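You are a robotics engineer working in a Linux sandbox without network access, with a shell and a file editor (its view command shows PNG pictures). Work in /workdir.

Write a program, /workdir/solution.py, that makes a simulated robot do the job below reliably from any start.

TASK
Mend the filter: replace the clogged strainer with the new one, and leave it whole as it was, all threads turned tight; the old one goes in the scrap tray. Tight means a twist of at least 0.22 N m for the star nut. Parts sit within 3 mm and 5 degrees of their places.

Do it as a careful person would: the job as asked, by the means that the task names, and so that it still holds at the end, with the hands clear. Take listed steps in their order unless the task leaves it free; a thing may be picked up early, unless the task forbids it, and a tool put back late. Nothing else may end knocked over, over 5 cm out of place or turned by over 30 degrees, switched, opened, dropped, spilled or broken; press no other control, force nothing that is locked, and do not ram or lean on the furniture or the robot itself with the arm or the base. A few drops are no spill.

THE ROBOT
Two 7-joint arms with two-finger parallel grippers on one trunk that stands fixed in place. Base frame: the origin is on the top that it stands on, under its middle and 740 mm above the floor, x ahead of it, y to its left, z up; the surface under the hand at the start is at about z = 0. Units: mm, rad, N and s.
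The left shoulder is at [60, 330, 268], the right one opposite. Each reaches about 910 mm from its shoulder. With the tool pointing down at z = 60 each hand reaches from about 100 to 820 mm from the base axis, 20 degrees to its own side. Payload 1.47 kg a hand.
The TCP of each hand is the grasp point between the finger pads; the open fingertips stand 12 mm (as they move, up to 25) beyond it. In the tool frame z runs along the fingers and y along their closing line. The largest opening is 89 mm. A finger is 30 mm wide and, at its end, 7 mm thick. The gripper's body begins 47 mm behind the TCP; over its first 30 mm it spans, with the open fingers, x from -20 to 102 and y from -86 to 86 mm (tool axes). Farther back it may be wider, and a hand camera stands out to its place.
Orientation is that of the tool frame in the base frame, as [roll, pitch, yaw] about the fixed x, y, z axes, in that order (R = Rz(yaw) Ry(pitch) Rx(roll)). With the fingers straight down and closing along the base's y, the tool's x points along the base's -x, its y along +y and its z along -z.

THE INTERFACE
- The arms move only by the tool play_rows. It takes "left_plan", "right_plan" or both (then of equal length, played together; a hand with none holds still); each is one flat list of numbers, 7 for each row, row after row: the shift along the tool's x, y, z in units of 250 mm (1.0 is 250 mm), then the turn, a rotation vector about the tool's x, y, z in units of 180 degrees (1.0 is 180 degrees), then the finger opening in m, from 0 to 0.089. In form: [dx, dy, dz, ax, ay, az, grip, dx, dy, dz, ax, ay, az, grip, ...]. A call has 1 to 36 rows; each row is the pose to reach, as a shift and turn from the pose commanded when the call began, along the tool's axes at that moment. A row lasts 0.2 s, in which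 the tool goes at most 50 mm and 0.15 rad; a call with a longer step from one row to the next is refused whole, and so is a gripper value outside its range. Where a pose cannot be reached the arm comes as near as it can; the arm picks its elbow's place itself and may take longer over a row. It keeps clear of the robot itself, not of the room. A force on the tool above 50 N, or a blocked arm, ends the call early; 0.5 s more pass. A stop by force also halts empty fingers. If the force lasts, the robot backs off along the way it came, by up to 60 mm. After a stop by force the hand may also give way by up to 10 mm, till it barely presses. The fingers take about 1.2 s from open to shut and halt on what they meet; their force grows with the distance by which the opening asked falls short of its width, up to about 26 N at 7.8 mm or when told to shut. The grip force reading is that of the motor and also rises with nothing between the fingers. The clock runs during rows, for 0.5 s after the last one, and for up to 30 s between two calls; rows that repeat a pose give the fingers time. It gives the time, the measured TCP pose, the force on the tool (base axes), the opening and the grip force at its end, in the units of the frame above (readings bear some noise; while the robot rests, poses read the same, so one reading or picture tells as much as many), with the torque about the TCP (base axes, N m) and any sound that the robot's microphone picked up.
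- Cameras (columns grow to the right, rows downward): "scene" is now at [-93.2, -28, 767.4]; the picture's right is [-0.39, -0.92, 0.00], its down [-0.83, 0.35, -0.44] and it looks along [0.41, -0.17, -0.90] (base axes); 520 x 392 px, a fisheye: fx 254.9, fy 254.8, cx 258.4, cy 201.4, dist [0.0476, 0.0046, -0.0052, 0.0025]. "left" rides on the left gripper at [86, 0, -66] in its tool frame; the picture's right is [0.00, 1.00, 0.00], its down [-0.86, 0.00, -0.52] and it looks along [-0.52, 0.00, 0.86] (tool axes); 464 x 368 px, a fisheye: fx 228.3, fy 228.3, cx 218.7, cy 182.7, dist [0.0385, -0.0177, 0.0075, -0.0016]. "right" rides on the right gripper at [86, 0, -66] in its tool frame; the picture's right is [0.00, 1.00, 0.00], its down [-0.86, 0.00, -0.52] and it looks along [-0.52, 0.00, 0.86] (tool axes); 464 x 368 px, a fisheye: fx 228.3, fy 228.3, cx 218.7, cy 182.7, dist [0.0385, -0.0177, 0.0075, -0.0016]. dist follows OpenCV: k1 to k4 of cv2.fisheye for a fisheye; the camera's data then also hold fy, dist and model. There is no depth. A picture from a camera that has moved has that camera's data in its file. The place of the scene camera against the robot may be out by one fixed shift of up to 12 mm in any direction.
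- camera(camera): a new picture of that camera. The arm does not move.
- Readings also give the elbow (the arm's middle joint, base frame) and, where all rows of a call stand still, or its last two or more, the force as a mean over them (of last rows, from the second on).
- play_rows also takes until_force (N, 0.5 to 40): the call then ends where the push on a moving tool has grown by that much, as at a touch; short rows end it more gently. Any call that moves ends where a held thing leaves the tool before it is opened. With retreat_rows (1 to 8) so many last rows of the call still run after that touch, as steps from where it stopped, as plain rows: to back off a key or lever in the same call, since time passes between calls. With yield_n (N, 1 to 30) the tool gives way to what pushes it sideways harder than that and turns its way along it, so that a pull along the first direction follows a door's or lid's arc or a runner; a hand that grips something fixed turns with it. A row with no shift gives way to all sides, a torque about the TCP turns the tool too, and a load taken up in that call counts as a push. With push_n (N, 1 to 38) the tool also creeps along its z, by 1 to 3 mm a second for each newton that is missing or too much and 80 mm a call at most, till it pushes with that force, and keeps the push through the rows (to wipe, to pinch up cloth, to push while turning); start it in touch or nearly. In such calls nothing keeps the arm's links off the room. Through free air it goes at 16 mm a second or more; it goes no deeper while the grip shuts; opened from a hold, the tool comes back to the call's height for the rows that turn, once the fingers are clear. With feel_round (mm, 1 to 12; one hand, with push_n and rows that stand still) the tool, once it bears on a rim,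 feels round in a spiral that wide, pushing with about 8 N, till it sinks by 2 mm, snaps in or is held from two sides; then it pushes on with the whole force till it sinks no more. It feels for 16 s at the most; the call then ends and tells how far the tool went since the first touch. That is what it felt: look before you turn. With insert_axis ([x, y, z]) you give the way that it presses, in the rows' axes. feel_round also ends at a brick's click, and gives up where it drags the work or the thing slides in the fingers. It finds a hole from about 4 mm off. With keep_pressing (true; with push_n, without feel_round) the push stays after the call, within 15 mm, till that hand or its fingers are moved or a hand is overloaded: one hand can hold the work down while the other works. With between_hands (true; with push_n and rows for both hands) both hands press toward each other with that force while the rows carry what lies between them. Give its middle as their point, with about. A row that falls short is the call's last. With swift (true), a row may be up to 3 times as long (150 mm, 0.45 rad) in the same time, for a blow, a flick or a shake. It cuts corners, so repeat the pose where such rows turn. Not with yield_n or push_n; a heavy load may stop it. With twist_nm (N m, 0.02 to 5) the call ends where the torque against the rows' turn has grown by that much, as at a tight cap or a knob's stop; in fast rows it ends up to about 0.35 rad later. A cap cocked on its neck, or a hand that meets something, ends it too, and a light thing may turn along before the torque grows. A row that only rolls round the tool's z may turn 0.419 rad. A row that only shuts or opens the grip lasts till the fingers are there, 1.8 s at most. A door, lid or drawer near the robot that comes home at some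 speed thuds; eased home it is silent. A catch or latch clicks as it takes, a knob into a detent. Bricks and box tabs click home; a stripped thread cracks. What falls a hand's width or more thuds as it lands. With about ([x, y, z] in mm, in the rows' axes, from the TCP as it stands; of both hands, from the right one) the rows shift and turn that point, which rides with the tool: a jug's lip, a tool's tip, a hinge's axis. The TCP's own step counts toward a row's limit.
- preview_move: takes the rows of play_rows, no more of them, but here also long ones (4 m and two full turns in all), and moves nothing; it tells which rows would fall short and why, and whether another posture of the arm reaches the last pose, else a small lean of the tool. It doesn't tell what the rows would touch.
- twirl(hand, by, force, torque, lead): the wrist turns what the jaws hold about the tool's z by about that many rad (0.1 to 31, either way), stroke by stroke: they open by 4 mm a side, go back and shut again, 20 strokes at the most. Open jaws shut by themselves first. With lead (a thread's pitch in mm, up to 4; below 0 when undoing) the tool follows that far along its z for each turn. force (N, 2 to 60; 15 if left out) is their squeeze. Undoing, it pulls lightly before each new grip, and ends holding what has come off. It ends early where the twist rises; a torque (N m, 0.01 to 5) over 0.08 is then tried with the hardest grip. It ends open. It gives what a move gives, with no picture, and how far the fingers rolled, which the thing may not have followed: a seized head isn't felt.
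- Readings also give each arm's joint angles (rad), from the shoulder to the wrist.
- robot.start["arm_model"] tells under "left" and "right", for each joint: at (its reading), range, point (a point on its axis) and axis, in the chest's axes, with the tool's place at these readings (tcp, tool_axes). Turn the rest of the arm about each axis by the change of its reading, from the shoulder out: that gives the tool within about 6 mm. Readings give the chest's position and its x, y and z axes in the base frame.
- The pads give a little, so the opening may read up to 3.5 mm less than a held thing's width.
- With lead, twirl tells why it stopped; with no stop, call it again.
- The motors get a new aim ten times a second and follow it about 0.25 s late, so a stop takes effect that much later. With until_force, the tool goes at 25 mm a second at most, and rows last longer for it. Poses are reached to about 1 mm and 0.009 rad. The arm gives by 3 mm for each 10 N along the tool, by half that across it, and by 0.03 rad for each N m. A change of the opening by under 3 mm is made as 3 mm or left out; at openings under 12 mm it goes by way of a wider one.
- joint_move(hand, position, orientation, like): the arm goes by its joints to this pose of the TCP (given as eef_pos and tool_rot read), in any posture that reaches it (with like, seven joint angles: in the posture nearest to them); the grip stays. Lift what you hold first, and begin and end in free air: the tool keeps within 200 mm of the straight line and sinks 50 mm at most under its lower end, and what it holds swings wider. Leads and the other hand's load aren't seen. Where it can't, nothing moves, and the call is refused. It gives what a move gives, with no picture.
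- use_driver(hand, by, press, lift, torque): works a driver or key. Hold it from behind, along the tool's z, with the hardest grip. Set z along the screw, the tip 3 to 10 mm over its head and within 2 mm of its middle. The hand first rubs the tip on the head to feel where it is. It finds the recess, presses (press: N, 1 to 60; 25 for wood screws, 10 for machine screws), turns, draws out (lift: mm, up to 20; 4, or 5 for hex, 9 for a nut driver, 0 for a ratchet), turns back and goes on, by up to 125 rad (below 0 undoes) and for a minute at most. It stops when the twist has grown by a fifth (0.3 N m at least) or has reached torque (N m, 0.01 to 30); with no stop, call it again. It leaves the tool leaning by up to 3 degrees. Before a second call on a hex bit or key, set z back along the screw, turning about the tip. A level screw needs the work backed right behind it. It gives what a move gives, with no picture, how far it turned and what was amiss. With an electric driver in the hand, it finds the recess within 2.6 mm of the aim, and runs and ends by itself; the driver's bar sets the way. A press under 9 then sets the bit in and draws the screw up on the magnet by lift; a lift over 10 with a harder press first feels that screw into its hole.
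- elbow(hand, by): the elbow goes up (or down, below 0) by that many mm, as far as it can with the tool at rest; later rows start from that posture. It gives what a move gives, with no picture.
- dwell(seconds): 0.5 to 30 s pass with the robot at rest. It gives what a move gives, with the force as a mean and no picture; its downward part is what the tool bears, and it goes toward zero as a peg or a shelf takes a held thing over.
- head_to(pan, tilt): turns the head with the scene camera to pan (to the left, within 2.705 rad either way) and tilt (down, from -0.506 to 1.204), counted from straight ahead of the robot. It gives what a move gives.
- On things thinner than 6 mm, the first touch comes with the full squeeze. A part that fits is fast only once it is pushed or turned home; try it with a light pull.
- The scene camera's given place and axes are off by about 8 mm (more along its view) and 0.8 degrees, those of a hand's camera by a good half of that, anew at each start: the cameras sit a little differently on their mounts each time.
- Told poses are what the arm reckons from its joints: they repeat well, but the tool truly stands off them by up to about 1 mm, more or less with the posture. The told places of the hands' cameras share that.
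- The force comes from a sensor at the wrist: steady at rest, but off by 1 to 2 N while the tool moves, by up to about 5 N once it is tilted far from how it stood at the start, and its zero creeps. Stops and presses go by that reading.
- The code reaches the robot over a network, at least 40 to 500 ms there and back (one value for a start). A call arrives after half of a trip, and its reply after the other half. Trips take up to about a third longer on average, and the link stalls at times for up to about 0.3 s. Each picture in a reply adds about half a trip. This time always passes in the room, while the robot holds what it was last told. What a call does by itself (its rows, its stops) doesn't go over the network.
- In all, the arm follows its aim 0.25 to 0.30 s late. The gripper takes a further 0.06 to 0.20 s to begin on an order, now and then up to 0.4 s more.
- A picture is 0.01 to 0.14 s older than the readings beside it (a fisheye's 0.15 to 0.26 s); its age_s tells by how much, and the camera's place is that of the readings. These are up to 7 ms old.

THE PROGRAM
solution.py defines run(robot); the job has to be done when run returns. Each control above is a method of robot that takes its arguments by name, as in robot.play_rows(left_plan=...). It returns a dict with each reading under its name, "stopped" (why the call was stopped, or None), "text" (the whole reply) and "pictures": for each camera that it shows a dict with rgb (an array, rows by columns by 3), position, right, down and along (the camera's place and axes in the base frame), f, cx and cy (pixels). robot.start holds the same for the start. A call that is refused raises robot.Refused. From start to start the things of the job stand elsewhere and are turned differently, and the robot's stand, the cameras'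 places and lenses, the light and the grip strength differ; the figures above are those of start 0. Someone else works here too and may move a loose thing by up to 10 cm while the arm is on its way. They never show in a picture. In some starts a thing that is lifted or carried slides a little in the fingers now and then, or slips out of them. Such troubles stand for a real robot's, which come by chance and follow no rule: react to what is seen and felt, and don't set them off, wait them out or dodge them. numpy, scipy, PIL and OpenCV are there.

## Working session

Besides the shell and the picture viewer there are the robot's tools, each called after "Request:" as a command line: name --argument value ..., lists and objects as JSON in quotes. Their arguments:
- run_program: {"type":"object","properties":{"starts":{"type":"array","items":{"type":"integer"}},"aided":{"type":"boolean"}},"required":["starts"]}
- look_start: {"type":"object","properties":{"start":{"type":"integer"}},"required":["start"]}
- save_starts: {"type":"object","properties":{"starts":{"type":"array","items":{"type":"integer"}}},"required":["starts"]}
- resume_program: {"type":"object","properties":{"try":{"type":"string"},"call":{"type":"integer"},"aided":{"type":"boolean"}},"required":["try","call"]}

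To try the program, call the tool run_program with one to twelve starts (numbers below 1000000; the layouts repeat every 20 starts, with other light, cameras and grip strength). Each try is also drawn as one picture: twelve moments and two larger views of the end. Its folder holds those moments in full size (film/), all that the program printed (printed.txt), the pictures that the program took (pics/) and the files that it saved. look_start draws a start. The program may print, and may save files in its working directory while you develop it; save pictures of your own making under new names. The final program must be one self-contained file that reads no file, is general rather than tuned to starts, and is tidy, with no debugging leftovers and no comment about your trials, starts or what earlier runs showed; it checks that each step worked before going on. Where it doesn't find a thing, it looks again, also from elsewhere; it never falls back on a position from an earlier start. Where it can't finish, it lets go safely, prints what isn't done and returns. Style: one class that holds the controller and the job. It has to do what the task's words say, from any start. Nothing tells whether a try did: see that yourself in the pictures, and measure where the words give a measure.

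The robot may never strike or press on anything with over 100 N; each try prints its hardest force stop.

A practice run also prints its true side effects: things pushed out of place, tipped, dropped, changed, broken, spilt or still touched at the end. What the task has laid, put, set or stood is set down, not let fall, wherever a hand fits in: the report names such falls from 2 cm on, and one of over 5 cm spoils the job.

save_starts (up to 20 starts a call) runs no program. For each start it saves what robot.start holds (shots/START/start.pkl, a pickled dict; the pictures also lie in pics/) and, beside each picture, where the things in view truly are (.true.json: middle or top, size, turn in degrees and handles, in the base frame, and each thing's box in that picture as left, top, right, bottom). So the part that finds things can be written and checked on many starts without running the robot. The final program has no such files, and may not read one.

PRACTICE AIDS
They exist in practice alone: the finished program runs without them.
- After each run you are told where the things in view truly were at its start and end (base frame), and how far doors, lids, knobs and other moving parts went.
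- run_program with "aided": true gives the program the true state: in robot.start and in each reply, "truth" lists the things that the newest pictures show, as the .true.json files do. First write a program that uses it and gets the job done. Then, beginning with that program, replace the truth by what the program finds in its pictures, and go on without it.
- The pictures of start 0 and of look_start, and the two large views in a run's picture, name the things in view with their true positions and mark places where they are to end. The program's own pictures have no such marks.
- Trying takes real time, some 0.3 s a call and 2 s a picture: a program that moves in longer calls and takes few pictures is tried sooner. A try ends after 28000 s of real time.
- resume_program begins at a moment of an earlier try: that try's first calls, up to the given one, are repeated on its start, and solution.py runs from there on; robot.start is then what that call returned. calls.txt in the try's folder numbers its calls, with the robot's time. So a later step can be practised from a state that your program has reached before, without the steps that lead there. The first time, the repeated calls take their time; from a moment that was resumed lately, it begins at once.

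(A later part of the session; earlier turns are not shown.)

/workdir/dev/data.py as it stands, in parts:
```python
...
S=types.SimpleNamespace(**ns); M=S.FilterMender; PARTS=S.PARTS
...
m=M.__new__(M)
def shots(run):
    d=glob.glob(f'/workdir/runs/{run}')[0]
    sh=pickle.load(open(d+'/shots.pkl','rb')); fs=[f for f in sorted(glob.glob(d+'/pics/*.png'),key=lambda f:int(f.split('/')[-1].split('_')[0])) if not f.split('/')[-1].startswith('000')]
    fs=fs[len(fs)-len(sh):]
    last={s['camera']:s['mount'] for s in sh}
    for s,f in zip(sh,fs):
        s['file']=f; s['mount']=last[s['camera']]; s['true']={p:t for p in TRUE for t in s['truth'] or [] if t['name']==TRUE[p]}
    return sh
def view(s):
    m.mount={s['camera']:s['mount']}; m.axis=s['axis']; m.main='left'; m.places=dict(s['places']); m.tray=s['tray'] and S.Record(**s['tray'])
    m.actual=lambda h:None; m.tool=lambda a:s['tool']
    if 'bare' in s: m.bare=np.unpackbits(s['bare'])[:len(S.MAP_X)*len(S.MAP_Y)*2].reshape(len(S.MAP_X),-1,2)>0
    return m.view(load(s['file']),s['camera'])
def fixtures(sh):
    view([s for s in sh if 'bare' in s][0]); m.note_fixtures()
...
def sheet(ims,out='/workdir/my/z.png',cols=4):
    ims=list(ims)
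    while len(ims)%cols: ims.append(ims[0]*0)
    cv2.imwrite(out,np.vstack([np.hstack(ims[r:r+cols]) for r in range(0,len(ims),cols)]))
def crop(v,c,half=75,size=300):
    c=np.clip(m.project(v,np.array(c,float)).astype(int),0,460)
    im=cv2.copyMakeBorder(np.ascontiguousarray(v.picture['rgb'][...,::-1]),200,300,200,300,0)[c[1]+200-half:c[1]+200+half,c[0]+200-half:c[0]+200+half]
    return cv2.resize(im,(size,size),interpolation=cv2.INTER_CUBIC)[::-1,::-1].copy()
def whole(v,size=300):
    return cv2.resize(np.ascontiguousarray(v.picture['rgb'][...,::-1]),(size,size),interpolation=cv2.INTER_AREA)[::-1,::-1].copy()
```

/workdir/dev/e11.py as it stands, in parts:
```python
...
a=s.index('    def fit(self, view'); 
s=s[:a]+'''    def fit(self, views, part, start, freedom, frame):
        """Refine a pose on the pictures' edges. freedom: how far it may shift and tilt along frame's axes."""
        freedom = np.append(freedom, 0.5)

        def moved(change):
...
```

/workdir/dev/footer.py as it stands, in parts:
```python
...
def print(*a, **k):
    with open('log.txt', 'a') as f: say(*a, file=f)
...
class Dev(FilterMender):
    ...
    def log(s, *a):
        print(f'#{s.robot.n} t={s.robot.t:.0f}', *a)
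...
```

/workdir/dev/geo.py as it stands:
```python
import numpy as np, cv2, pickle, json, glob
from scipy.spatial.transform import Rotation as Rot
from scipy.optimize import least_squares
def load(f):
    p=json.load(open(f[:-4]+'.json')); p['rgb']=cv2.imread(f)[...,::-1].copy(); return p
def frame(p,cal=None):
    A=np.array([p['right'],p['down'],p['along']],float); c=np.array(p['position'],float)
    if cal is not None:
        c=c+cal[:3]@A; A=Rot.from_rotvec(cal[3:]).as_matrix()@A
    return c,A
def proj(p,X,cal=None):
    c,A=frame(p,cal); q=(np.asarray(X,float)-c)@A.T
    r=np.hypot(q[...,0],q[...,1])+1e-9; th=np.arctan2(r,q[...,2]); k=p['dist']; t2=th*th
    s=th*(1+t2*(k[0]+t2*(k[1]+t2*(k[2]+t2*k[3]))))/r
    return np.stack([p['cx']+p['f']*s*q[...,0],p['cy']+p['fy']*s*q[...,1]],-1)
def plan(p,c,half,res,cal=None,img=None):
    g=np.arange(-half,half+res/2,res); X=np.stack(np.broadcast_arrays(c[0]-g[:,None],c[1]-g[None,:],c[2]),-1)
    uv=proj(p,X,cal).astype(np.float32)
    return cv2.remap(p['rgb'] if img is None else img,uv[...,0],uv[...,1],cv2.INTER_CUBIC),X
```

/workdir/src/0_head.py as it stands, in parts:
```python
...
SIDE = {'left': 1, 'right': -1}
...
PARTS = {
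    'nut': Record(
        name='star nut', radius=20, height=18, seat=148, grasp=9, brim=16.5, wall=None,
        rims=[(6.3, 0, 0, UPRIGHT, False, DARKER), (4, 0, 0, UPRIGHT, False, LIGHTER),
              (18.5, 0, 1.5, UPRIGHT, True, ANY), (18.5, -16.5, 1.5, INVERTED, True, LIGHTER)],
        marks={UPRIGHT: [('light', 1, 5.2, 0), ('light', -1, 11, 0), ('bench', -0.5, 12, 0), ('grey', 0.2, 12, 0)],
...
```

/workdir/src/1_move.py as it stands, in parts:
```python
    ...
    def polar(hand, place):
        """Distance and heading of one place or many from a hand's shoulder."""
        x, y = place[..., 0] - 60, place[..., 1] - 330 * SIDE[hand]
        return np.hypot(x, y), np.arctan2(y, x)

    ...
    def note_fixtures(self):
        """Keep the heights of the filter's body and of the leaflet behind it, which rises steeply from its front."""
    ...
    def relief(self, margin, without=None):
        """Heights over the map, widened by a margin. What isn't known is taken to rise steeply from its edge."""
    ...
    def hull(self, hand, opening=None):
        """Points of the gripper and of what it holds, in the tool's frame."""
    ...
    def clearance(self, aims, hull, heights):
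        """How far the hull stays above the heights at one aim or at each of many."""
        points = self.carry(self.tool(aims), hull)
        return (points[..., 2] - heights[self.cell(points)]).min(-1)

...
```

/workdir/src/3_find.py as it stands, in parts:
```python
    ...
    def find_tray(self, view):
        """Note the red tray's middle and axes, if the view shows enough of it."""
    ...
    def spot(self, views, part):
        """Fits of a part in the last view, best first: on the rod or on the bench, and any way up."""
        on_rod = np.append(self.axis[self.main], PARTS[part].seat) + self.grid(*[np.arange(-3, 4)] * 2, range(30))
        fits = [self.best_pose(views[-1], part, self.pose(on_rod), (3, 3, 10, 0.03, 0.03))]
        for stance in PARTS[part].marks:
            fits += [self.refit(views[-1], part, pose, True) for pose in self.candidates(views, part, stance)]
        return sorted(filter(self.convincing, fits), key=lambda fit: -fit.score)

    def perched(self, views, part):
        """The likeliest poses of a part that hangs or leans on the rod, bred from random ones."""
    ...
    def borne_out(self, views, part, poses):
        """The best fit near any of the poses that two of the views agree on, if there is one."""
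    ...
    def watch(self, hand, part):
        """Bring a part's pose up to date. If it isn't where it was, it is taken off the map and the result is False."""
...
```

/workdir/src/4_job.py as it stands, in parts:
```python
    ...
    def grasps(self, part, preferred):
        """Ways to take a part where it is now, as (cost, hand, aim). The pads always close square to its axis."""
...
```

Request:
run_program --starts '[29,30,31]' --aided true

```text
start 29: the program ran to its end; ended at 666 s after 447 calls; force stops 0; side effects: none; picture: runs/030_start29/film.png
truly, at the start (base frame, mm): strainer middle [319.0, 186.0, 36.0], turned -100.0 degrees; filter dome middle [290.0, 50.0, 85.0], turned -90.0 degrees; star nut middle [290.0, 50.0, 139.0], turned -90.0 degrees; clogged strainer middle [290.0, 50.0, 76.0], turned -90.0 degrees; scrap top [320.0, -310.0, 4.0], turned -90.0 degrees; leaflet middle [542.0, -53.0, 133.0], turned -98.0 degrees; scrap tray middle [320.0, -310.0, 18.0], turned -90.0 degrees
truly, at the end (base frame, mm): strainer middle [319.0, 186.0, 36.0], turned -100.0 degrees; filter dome middle [139.0, 11.0, 45.0], turned -72.0 degrees; star nut middle [339.0, -108.0, 9.0], turned -103.0 degrees; clogged strainer middle [178.0, -126.0, 19.0], turned 90.0 degrees; scrap top [320.0, -313.0, 4.0], turned -91.0 degrees; scrap tray middle [320.0, -313.0, 18.0], turned -91.0 degrees; parts tub middle [600.0, 500.0, 35.0], turned -3.0 degrees

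start 30: the program ran to its end; ended at 1044 s after 609 calls; force stops 0; side effects: none; picture: runs/030_start30/film.png
truly, at the start (base frame, mm): strainer middle [155.0, 60.0, 36.0], turned -73.0 degrees; filter dome middle [240.0, 50.0, 85.0], turned -90.0 degrees; star nut middle [240.0, 50.0, 139.0], turned -90.0 degrees; clogged strainer middle [240.0, 50.0, 76.0], turned -90.0 degrees; scrap top [270.0, -310.0, 4.0], turned -90.0 degrees; leaflet middle [483.0, 124.0, 133.0], turned -109.0 degrees; scrap tray middle [270.0, -310.0, 18.0], turned -90.0 degrees
truly, at the end (base frame, mm): strainer middle [240.0, 50.0, 76.0], turned -73.0 degrees; filter dome middle [240.0, 50.0, 85.0], turned 40.0 degrees; star nut middle [240.0, 50.0, 139.0], turned 104.0 degrees; clogged strainer middle [271.0, -299.0, 23.0], turned -105.0 degrees; scrap top [270.0, -310.0, 4.0], turned -90.0 degrees; scrap tray middle [270.0, -310.0, 18.0], turned -90.0 degrees; parts tub middle [550.0, 500.0, 35.0], turned -3.0 degrees

start 31: the program ran to its end; ended at 1667 s after 931 calls; force stops 0; side effects: none; picture: runs/030_start31/film.png
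truly, at the start (base frame, mm): strainer middle [146.0, 191.0, 36.0], turned -104.0 degrees; filter dome middle [290.0, 50.0, 85.0], turned -90.0 degrees; star nut middle [290.0, 50.0, 139.0], turned -90.0 degrees; clogged strainer middle [290.0, 50.0, 76.0], turned -90.0 degrees; scrap top [320.0, -310.0, 4.0], turned -90.0 degrees; leaflet middle [533.0, 103.0, 133.0], turned -107.0 degrees; scrap tray middle [320.0, -310.0, 18.0], turned -90.0 degrees
truly, at the end (base frame, mm): strainer middle [289.0, 50.0, 76.0], turned -55.0 degrees; filter dome middle [360.0, -2.0, 28.0], turned -15.0 degrees; star nut middle [181.0, 26.0, 9.0], turned -91.0 degrees; clogged strainer middle [321.0, -302.0, 23.0], turned -108.0 degrees; scrap top [320.0, -310.0, 4.0], turned -90.0 degrees; scrap tray middle [320.0, -310.0, 18.0], turned -90.0 degrees; parts tub middle [600.0, 500.0, 35.0], turned -3.0 degrees
```

```bash
cd /workdir; cat > dev/ev.sh <<'E'
#!/bin/bash
# dev/ev.sh run [from] [count]: events only
grep -v "  spot\|  bias\|  watch.*) true\|  held\|then {\|  search\|heard: thud$" /workdir/runs/$1/log.txt | sed 's/  */ /g; s/\[ /[/g; s/ \]/]/g; s/RECOVER.*/RECOVER/; s/ elbows.*//; s/ gap.*//' | cut -c1-${W:-130} | tail -n +${2:-4} | head -${3:-60}
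E
chmod +x dev/ev.sh; dev/ev.sh 030_start29 | tail -32; echo =====; dev/ev.sh 030_start31 4 200 | tail -45; grep -h "LOW ELBOW" runs/030*/log.txt
```

```text
#252 t=433 choose left [268.43 52.28 139.11 -0.09 0.27 -0.]
#265 t=453 hold dome [1.09 -0.54 -8.37] [2.96 -0.15] mid [280.05 50.68 103.98] true (280 51 104 t19 y-78)
#267 t=458 choose left [140.66 10.43 87.59 0. -0.05 0.]
#278 t=471 TRANSFER old tray right
#280 t=476 choose right [289.7 49.68 112. 0. 0. -0.]
#293 t=494 hold old [0.87 -0.55 -0.62] [-0.01 -0.09] mid [289.82 48.59 75.82] true (290 49 76 t1 y-76)
#295 t=501 choose right [319.98 -298.77 81.38 -0.28 0. 0.]
#296 t=503 INJECTED DROP old [301.03 -81.2 224.64 -0.11 0. 0.]
Trying again: drop.
#296 t=503 RECOVER
#307 t=516 FOUND old [311.4 -147.2 18.7] 89.6 0.85 0.68 true (313 -147 19 t90 y91)
#316 t=530 FOUND new [318.7 185.8 36.] 0.0 0.71 1.0 true (319 186 36 t0 y-100)
#324 t=543 FOUND dome [138.8 10.3 45.] 0.0 0.65 1.0 true (139 11 45 t0 y-72)
#333 t=560 FOUND nut [338.4 -108.5 9.] 0.0 0.92 0.61 true (339 -108 9 t0 y-103)
#334 t=560 choose right [283.38 -147.93 30.88 0.03 0. 0.]
#347 t=580 hold old [8.38 -0.45 12.1] [57.3 0.06] mid [313. -147.46 18.64] true (313 -147 19 t90 y91)
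#349 t=582 choose right [292.59 -290.88 41.1 -0.28 0. 0.]
#354 t=586 choose right [290.96 -290.06 42.27 -0.28 -0.01 0.]
#358 t=589 choose right [293.56 -290.75 40.34 -0.28 0.01 0.]
#362 t=592 choose right [291.03 -289.88 42.62 -0.28 -0.01 0.]
#366 t=595 choose right [291.06 -290.03 42.62 -0.28 -0.01 0.]
#370 t=598 choose right [291.11 -290.06 42.56 -0.28 -0.01 0.]
#374 t=601 choose right [291.98 -290.34 41.55 -0.28 -0. 0.]
#378 t=604 choose right [291.11 -290.22 42.61 -0.28 -0.01 0.]
#382 t=607 choose right [290.23 -289.94 42.44 -0.28 -0.01 0.]
#386 t=610 choose right [291.26 -290.19 42.53 -0.28 -0.01 0.]
#390 t=613 choose right [293.95 -290.55 39.94 -0.28 0.01 0.]
#394 t=616 choose right [291.99 -290.59 41.58 -0.28 -0. 0.]
#398 t=619 choose right [292.04 -290.4 41.49 -0.28 -0. 0.]
#402 t=622 choose right [292.02 -290.37 41.48 -0.28 -0. 0.]
#406 t=625 choose right [292.01 -290.36 41.54 -0.28 -0. 0.]
#410 t=628 choose right [292.05 -290.08 41.59 -0.28 -0. 0.]
=====
#226 t=405 choose right [289.52 50.55 112. 0. 0. -0.]
#240 t=425 hold old [-0.26 0.38 0.94] [0.26 0.01] mid [290.74 49.88 75.66] true (290 50 76 t0 y-98)
#242 t=432 choose right [317.64 -307.27 82.94 -0.31 -0. 0.]
#243 t=434 INJECTED DROP old [293.98 4.91 226.68 -0.04 -0. 0.]
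Trying again: drop.
#243 t=434 RECOVER
#254 t=448 FOUND old [143.3 -220.1 18.5] 89.7 0.66 1.04 true (144 -221 19 t90 y-172)
#264 t=465 FOUND new [144.5 191.2 36.] 0.0 0.65 1.0 true (146 191 36 t0 y-104)
#273 t=480 FOUND dome [335.4 -148.8 45.1] 0.0 0.62 0.88 true (336 -149 45 t0 y-86)
#281 t=493 FOUND nut [180. 25.8 9.] 0.0 0.72 0.42 true (181 26 9 t0 y-91)
#285 t=493 choose right [147.88 -227.58 36.4 -1.43 0. -0.3]
#298 t=518 hold old [42.96 -0.66 19.27] [57.3 0.04] mid [139.62 -222.01 18.4] true (141 -222 19 t90 y-172)
#300 t=520 choose right [324.82 -308.47 48.31 -0.31 0. 0.]
 #301 LOW ELBOW right [80.1, -621.1, 329.2] [146.6, -228.1, 81.5]
 #302 LOW ELBOW right [64.9, -627.0, 254.0] [325.1, -308.5, 103.2]
#311 t=535 TRANSFER new filter left
#313 t=538 choose left [144.53 191.2 72.02 0. 0. 0.]
 #320 LOW ELBOW left [176.0, 595.3, 198.9] [145.2, 191.0, 72.3]
#326 t=556 hold new [-0.26 0.42 0.55] [0.28 -0.12] mid [145.55 191.64 35.75] true (146 191 36 t0 y-104)
#328 t=558 choose left [289.26 50.05 221.55 0. -0. 0.]
#330 t=561 INJECTED DROP new [231.74 106.66 225.17 0. -0. 0.]
Trying again: drop.
#330 t=561 RECOVER
#341 t=575 FOUND new [159.3 109.9 19.] 90.0 0.66 0.38 true (160 109 19 t90 y-80)
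#350 t=592 FOUND dome [334.9 -149.2 45.1] 0.0 0.7 0.88 true (336 -149 45 t0 y-86)
#358 t=606 FOUND nut [179.7 25.5 9.] 0.0 0.68 0.43 true (181 26 9 t0 y-91)
#360 t=614 choose left [151.39 108.55 31.02 0.18 0. 0.]
#373 t=633 hold new [-45.03 0.62 12.45] [-57.29 -0.25] mid [159.49 110.76 19.32] true (160 110 19 t90 y-80)
#374 t=635 HAND OVER
#390 t=673 handed new [-0.21 -0.76 -1.49] [-0.24 -0.15] mid [349.78 -87.43 309.79] true (351 -88 310 t180 y-145)
#392 t=679 choose right [289.51 50.79 219.51 0. 0. 0.]
#404 t=702 TRANSFER dome filter left
#407 t=707 choose left [334.92 -149.18 82.07 0. 0. -0.]
#421 t=729 hold dome [0.69 0.6 -8.82] [-0.02 -0.04] mid [336.39 -147.68 45.42] true (336 -149 45 t0 y-86)
#423 t=731 choose left [290.21 50.1 230.18 0. 0. 0.]
#425 t=735 INJECTED DROP dome [317.98 -68.99 232.58 0. 0. -0.]
Trying again: drop.
#425 t=735 RECOVER
#609 t=1071 FOUND dome [358.6 -2. 27.] 89.0 0.6 0.44 true (360 -2 28 t90 y-15)
#617 t=1084 FOUND nut [180. 25.4 9.] 0.0 0.83 0.56 true (181 26 9 t0 y-91)
#617 t=1084 choose None None
Trying again: no hand can get at the dome.
#617 t=1084 RECOVER
Gave up because the dome is nowhere to be seen. Not done: put the dome back, put the star nut back, tighten the star nut.
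#931 t=1667 END {'nut': '(181 26 9 t0 y-91)', 'dome': '(360 -2 28 t90 y-15)', 'new': '(289 50 76 t180 y-55)', 'old': '(321 -302 23
   #171 LOW ELBOW right [62.9, -627.0, 278.1] [350.1, -106.0, 345.1]
   #247 LOW ELBOW right [88.9, -626.1, 287.0] [349.8, -84.2, 344.8]
   #609 LOW ELBOW left [207.9, 587.1, 248.0] [296.1, 450.4, 340.0]
   #301 LOW ELBOW right [80.1, -621.1, 329.2] [146.6, -228.1, 81.5]
   #302 LOW ELBOW right [64.9, -627.0, 254.0] [325.1, -308.5, 103.2]
   #320 LOW ELBOW left [176.0, 595.3, 198.9] [145.2, 191.0, 72.3]
```

```bash
cd /workdir && tail -4 runs/030_start29/log.txt | cut -c1-200; sed 's/  */ /g; s/\[ /[/g; s/ \]/]/g' runs/030_start31/log.txt | awk '/^#42[0-9] .*search dome/{f=1} f{print} /^#609/{exit}' | sed 's/ true.*//' | cut -c1-110 | head -24; cd dev; python3 - <<'E'
from data import *
ims=[]
sh=[s for s in shots('030_start29') if s['n']>350][:1]
v=view(sh[0]); ims+=[whole(v,300),cv2.cvtColor(cv2.resize((255*v.colours['red']).astype(np.uint8),(300,300))[::-1,::-1].copy(),cv2.COLOR_GRAY2BGR)]
print(sh[0]['tray'], m.find_tray(v), m.tray)
sh=[s for s in shots('030_start31') if s['n']>425 and s.get('spot')]
for s in sh[:6]: ims.append(crop(view(s),(360,-2,28),70,300))
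sheet(ims,cols=4)
E
```

```text
#434 t=647   choose right [ 150.98 -129.21   38.59    0.     -0.01    0.  ] elbows [166.0, 607.9, 262.1] [-23.9, -547.9, 453.1]
#438 t=652   held old [ 6.91 -0.6  13.34] [57.29  0.06] mid [ 180.16 -129.82   45.82] true (178 -129 47 t91 y48) gap 37.5 28.1 F [-0.24 -0.16 -0.94] [(0.73, 0.73)]
#445 t=660   watch old r [ 177.76 -126.56   18.77] 89.7 (0.91, 0.61) true (178 -126 19 t90 y90)
#447 t=666 END {'nut': '(339 -108 9 t0 y-103)', 'dome': '(139 11 45 t0 y-72)', 'new': '(319 186 36 t0 y-100)', 'old': '(178 -126 19 t90 y90)'}
#428 t=741 search dome 0.6
#432 t=743 spot dome l [300.6 10.1 234.9 0.] []
#436 t=750 spot dome l [277.6 7.2 234.9 1.3] []
#440 t=758 spot dome l [328.2 27.5 234.8 2.6] [([372.0, 17.0, 28.0], 90, 0.67), ([383.0, 13.0, 28.0], 90, 0.6)
#444 t=770 spot dome l [343.5 -18.4 235. 0.9] [([365.0, 25.0, 28.0], 90, 0.56), ([361.0, 29.0, 28.0], 90, 0.48
#449 t=778 spot dome l [398.1 -19.4 262. 2.2] [([392.0, 25.0, 28.0], 90, 0.52)]
#454 t=785 spot dome l [413.7 32.5 235.3 3.5] []
#458 t=791 spot dome l [322. 81.6 235.1 3.9] [([343.0, 9.0, 28.0], 90, 0.55), ([367.0, 21.0, 28.0], 90, 0.48)]
#462 t=802 spot dome l [268.4 90.2 235.1 5.2] []
#467 t=820 spot dome l [350. 99.9 234.9 -0.] []
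#471 t=826 spot dome l [220. 100.1 234.9 0.] []
#476 t=836 spot dome r [350. -100.2 235.1 -0.] []
#480 t=841 spot dome r [220. -100. 235.2 0.] [([335.0, -12.0, 28.0], 90, 0.46)]
#485 t=848 spot dome r [480.1 -99.9 304. 0.] [([375.0, 21.0, 28.0], 90, 0.56), ([374.0, 20.0, 28.0], 90, 0.54)
#490 t=856 spot dome r [99.8 130.2 235. -0.] [([283.0, 51.0, 96.0], 1, 0.51)]
#494 t=866 spot dome r [142.4 145.1 235. -2.8] [([292.0, 52.0, 89.0], 2, 0.47)]
#498 t=874 spot dome r [100. -129.9 235. 0.] [([314.0, -17.0, 28.0], 90, 0.46), ([347.0, -7.0, 28.0], 90, 0.51
#502 t=882 spot dome r [142.3 -114.8 234.9 -2.8] []
#507 t=892 spot dome l [350.1 280.2 235. 0.2] [([543.0, 427.0, 28.0], 90, 0.63), ([543.0, 426.0, 28.0], 90, 0.
#512 t=899 spot dome l [539.4 381.4 266.3 1.5] [([538.0, 422.0, 28.0], 90, 0.47)]
#517 t=906 spot dome l [585. 411.2 248. 2.8] []
#522 t=913 spot dome l [568.6 463. 265.9 4.1] [([520.0, 415.0, 28.0], 90, 0.49)]
#527 t=924 spot dome l [220. 280.1 235. 0.1] [([288.0, 55.0, 94.0], 1, 0.51)]
#532 t=934 spot dome r [350. -280.3 235.2 -0.2] []
{'middle': array([ 319., -299.]), 'across': array([0., 1.])} False namespace(middle=array([ 319., -299.]), across=array([0., 1.]))
```

View /workdir/my/z.png

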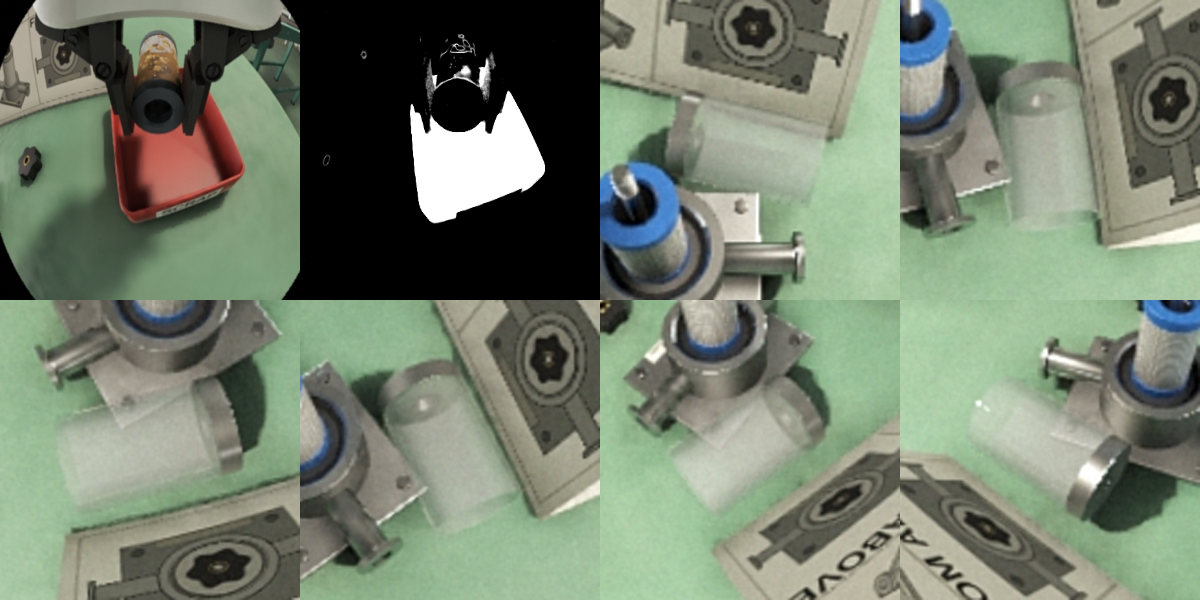

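```bash
cd /workdir && grep -h "choose" runs/030_start30/log.txt | sed 's/  */ /g; s/\[ /[/g' | awk -F'elbows' '{print substr($1,1,52), $2}' | head -14; cd dev; cat > t21.py <<'E'
from data import *
cases=pickle.load(open('/workdir/my/cases.pkl','rb')); out=[]
for r,part,c,t in cases:
    if t['centre'][2]<0 or t['centre'][2]==164: continue
    first=[s for s in shots(f'028_start{r}') if s.get('case')==part][0]; view(first); m.note_fixtures()
    vs=[view(s) for s in c]; f=None
    for k in (5,4,3,2):
        f=m.borne_out(vs[:k],part,[x.pose for x in m.spot(vs[:k],part)] if t['centre'][2]<50 else m.perched(vs[1:],part))
        if f: break
    if not f: print(r,part,'not found'); continue
    del m.tool,m.actual; m.places={p:q for p,q in m.places.items() if abs(q[2,3]-PARTS[p].seat)<1}; m.places[part]=f.pose; m.held=None
    o=[(c,h,a) for c,h,a in m.grasps(part,'left') if 0.2<S.SIDE[h]*(a[3]-m.polar(h,a)[1])<2*np.pi-0.4]
    cl=m.clearance(np.array([a for _,_,a in o]),m.hull('left',2*PARTS[part].radius+18),m.relief(0,part))
    print(r,part,np.round(t['centre'][:2]-m.axis['left']),t['tilt'],'options',(cl>0.5).sum(),'best %.0f'%cl.max(),flush=True)
    out.append((r,part,f.pose,dict(m.places),m.bare.copy(),m.fixtures.copy(),dict(m.axis),dict(vars(m.tray))))
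pickle.dump(out,open('/workdir/my/found.pkl','wb'))
E
python3 t21.py
```

```text
#79 t=98 choose left [239.36 50.49 157. 0. 0. -0. ]   [-67.9, 555.0, 414.9] [-68.1, -553.9, 417.0]
#114 t=208 choose left [339.97 -150.41 33.46 0. -0.   [16.1, 386.0, 557.1] [-68.1, -553.9, 417.0]
#140 t=247 choose left [299.5 -62.39 32.03 0.86 0. 0  [93.8, 253.0, 554.0] [-68.1, -553.9, 417.0]
#156 t=272 choose left [322.69 -149.73 37.26 0. 0.06  [98.9, 207.0, 535.8] [-68.1, -553.9, 417.0]
#180 t=311 choose left [239.36 50.49 122. 0. 0. -0.   [-113.9, 398.2, 499.9] [-52.0, -571.0, 400.9]
#195 t=336 choose left [299.06 209.41 87.64 0. -0. 0  [-8.0, 390.2, 551.0] [-52.0, -571.0, 400.9]
#226 t=385 choose left [321.51 206.26 39.11 3.76 0.   [-112.9, 401.1, 500.0] [-32.0, -590.0, 381.0]
#258 t=449 choose right [440.58 -228.56 90.71 -0.14   [-111.1, 445.2, 483.0] [70.1, -403.7, 556.0]
#270 t=464 choose right [239.36 50.49 112. 0. 0. -0.  [-111.1, 445.2, 483.0] [126.0, -464.9, 524.9]
#287 t=491 choose right [270.17 -301.64 82.13 -0.27   [-111.1, 445.2, 483.0] [106.9, -345.1, 561.9]
#344 t=574 choose right [80.9 -93.06 30.91 -3.28 0.   [-111.1, 445.2, 483.0] [57.1, -431.0, 548.0]
#360 t=600 choose right [263.78 -300.15 41.62 -0.27   [-111.1, 445.2, 483.0] [-19.0, -402.0, 546.1]
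#373 t=620 choose left [154.25 60.93 72.02 0. 0. 0.   [-111.1, 445.2, 483.0] [-107.8, -462.1, 474.9]
#388 t=642 choose left [238.82 50.34 221.8 0. -0. 0.  [31.0, 388.1, 558.0] [-107.8, -462.1, 474.9]
15 nut [121. 137.] 0 options 51 best 4
15 dome [-38.  87.] 94 options 33 best 16
15 new [-103.   11.] 90 options 62 best 7
15 old [-157. -183.] 90 options 36 best 7
16 dome [-11.  19.] 38 options 15 best 99
17 nut [-143.  -30.] 180 options 93 best 10
17 dome [30. -5.] 47 options 238 best 124
18 dome [135. 167.] 90 options 74 best 12
18 new not found
18 old [77. 96.] 90 options 78 best 6
20 nut [146.  94.] 0 options 6 best 4
20 dome [ 39. 119.] 90 options 140 best 16
20 old [-70. 258.] 90 options 92 best 7
21 nut [82. 17.] 90 options 0 best -37
21 dome [   8. -113.] 90 options 134 best 16
21 new [-72. 134.] 90 options 138 best 8
21 old [  37. -108.] 90 options 54 best 4
22 nut [-80.  27.] 0 options 6 best 4
22 dome [116. -35.] 90 options 0 best -13
22 new [119.  51.] 90 options 4 best 4
22 old [ 139. -144.] 90 options 0 best -15
23 nut [ 5. 10.] 31 options 55 best 80
24 nut [ 159. -244.] 0 options 15 best 4
24 dome [98.  4.] 90 options 0 best 0
24 old [  62. -119.] 90 options 132 best 7
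```

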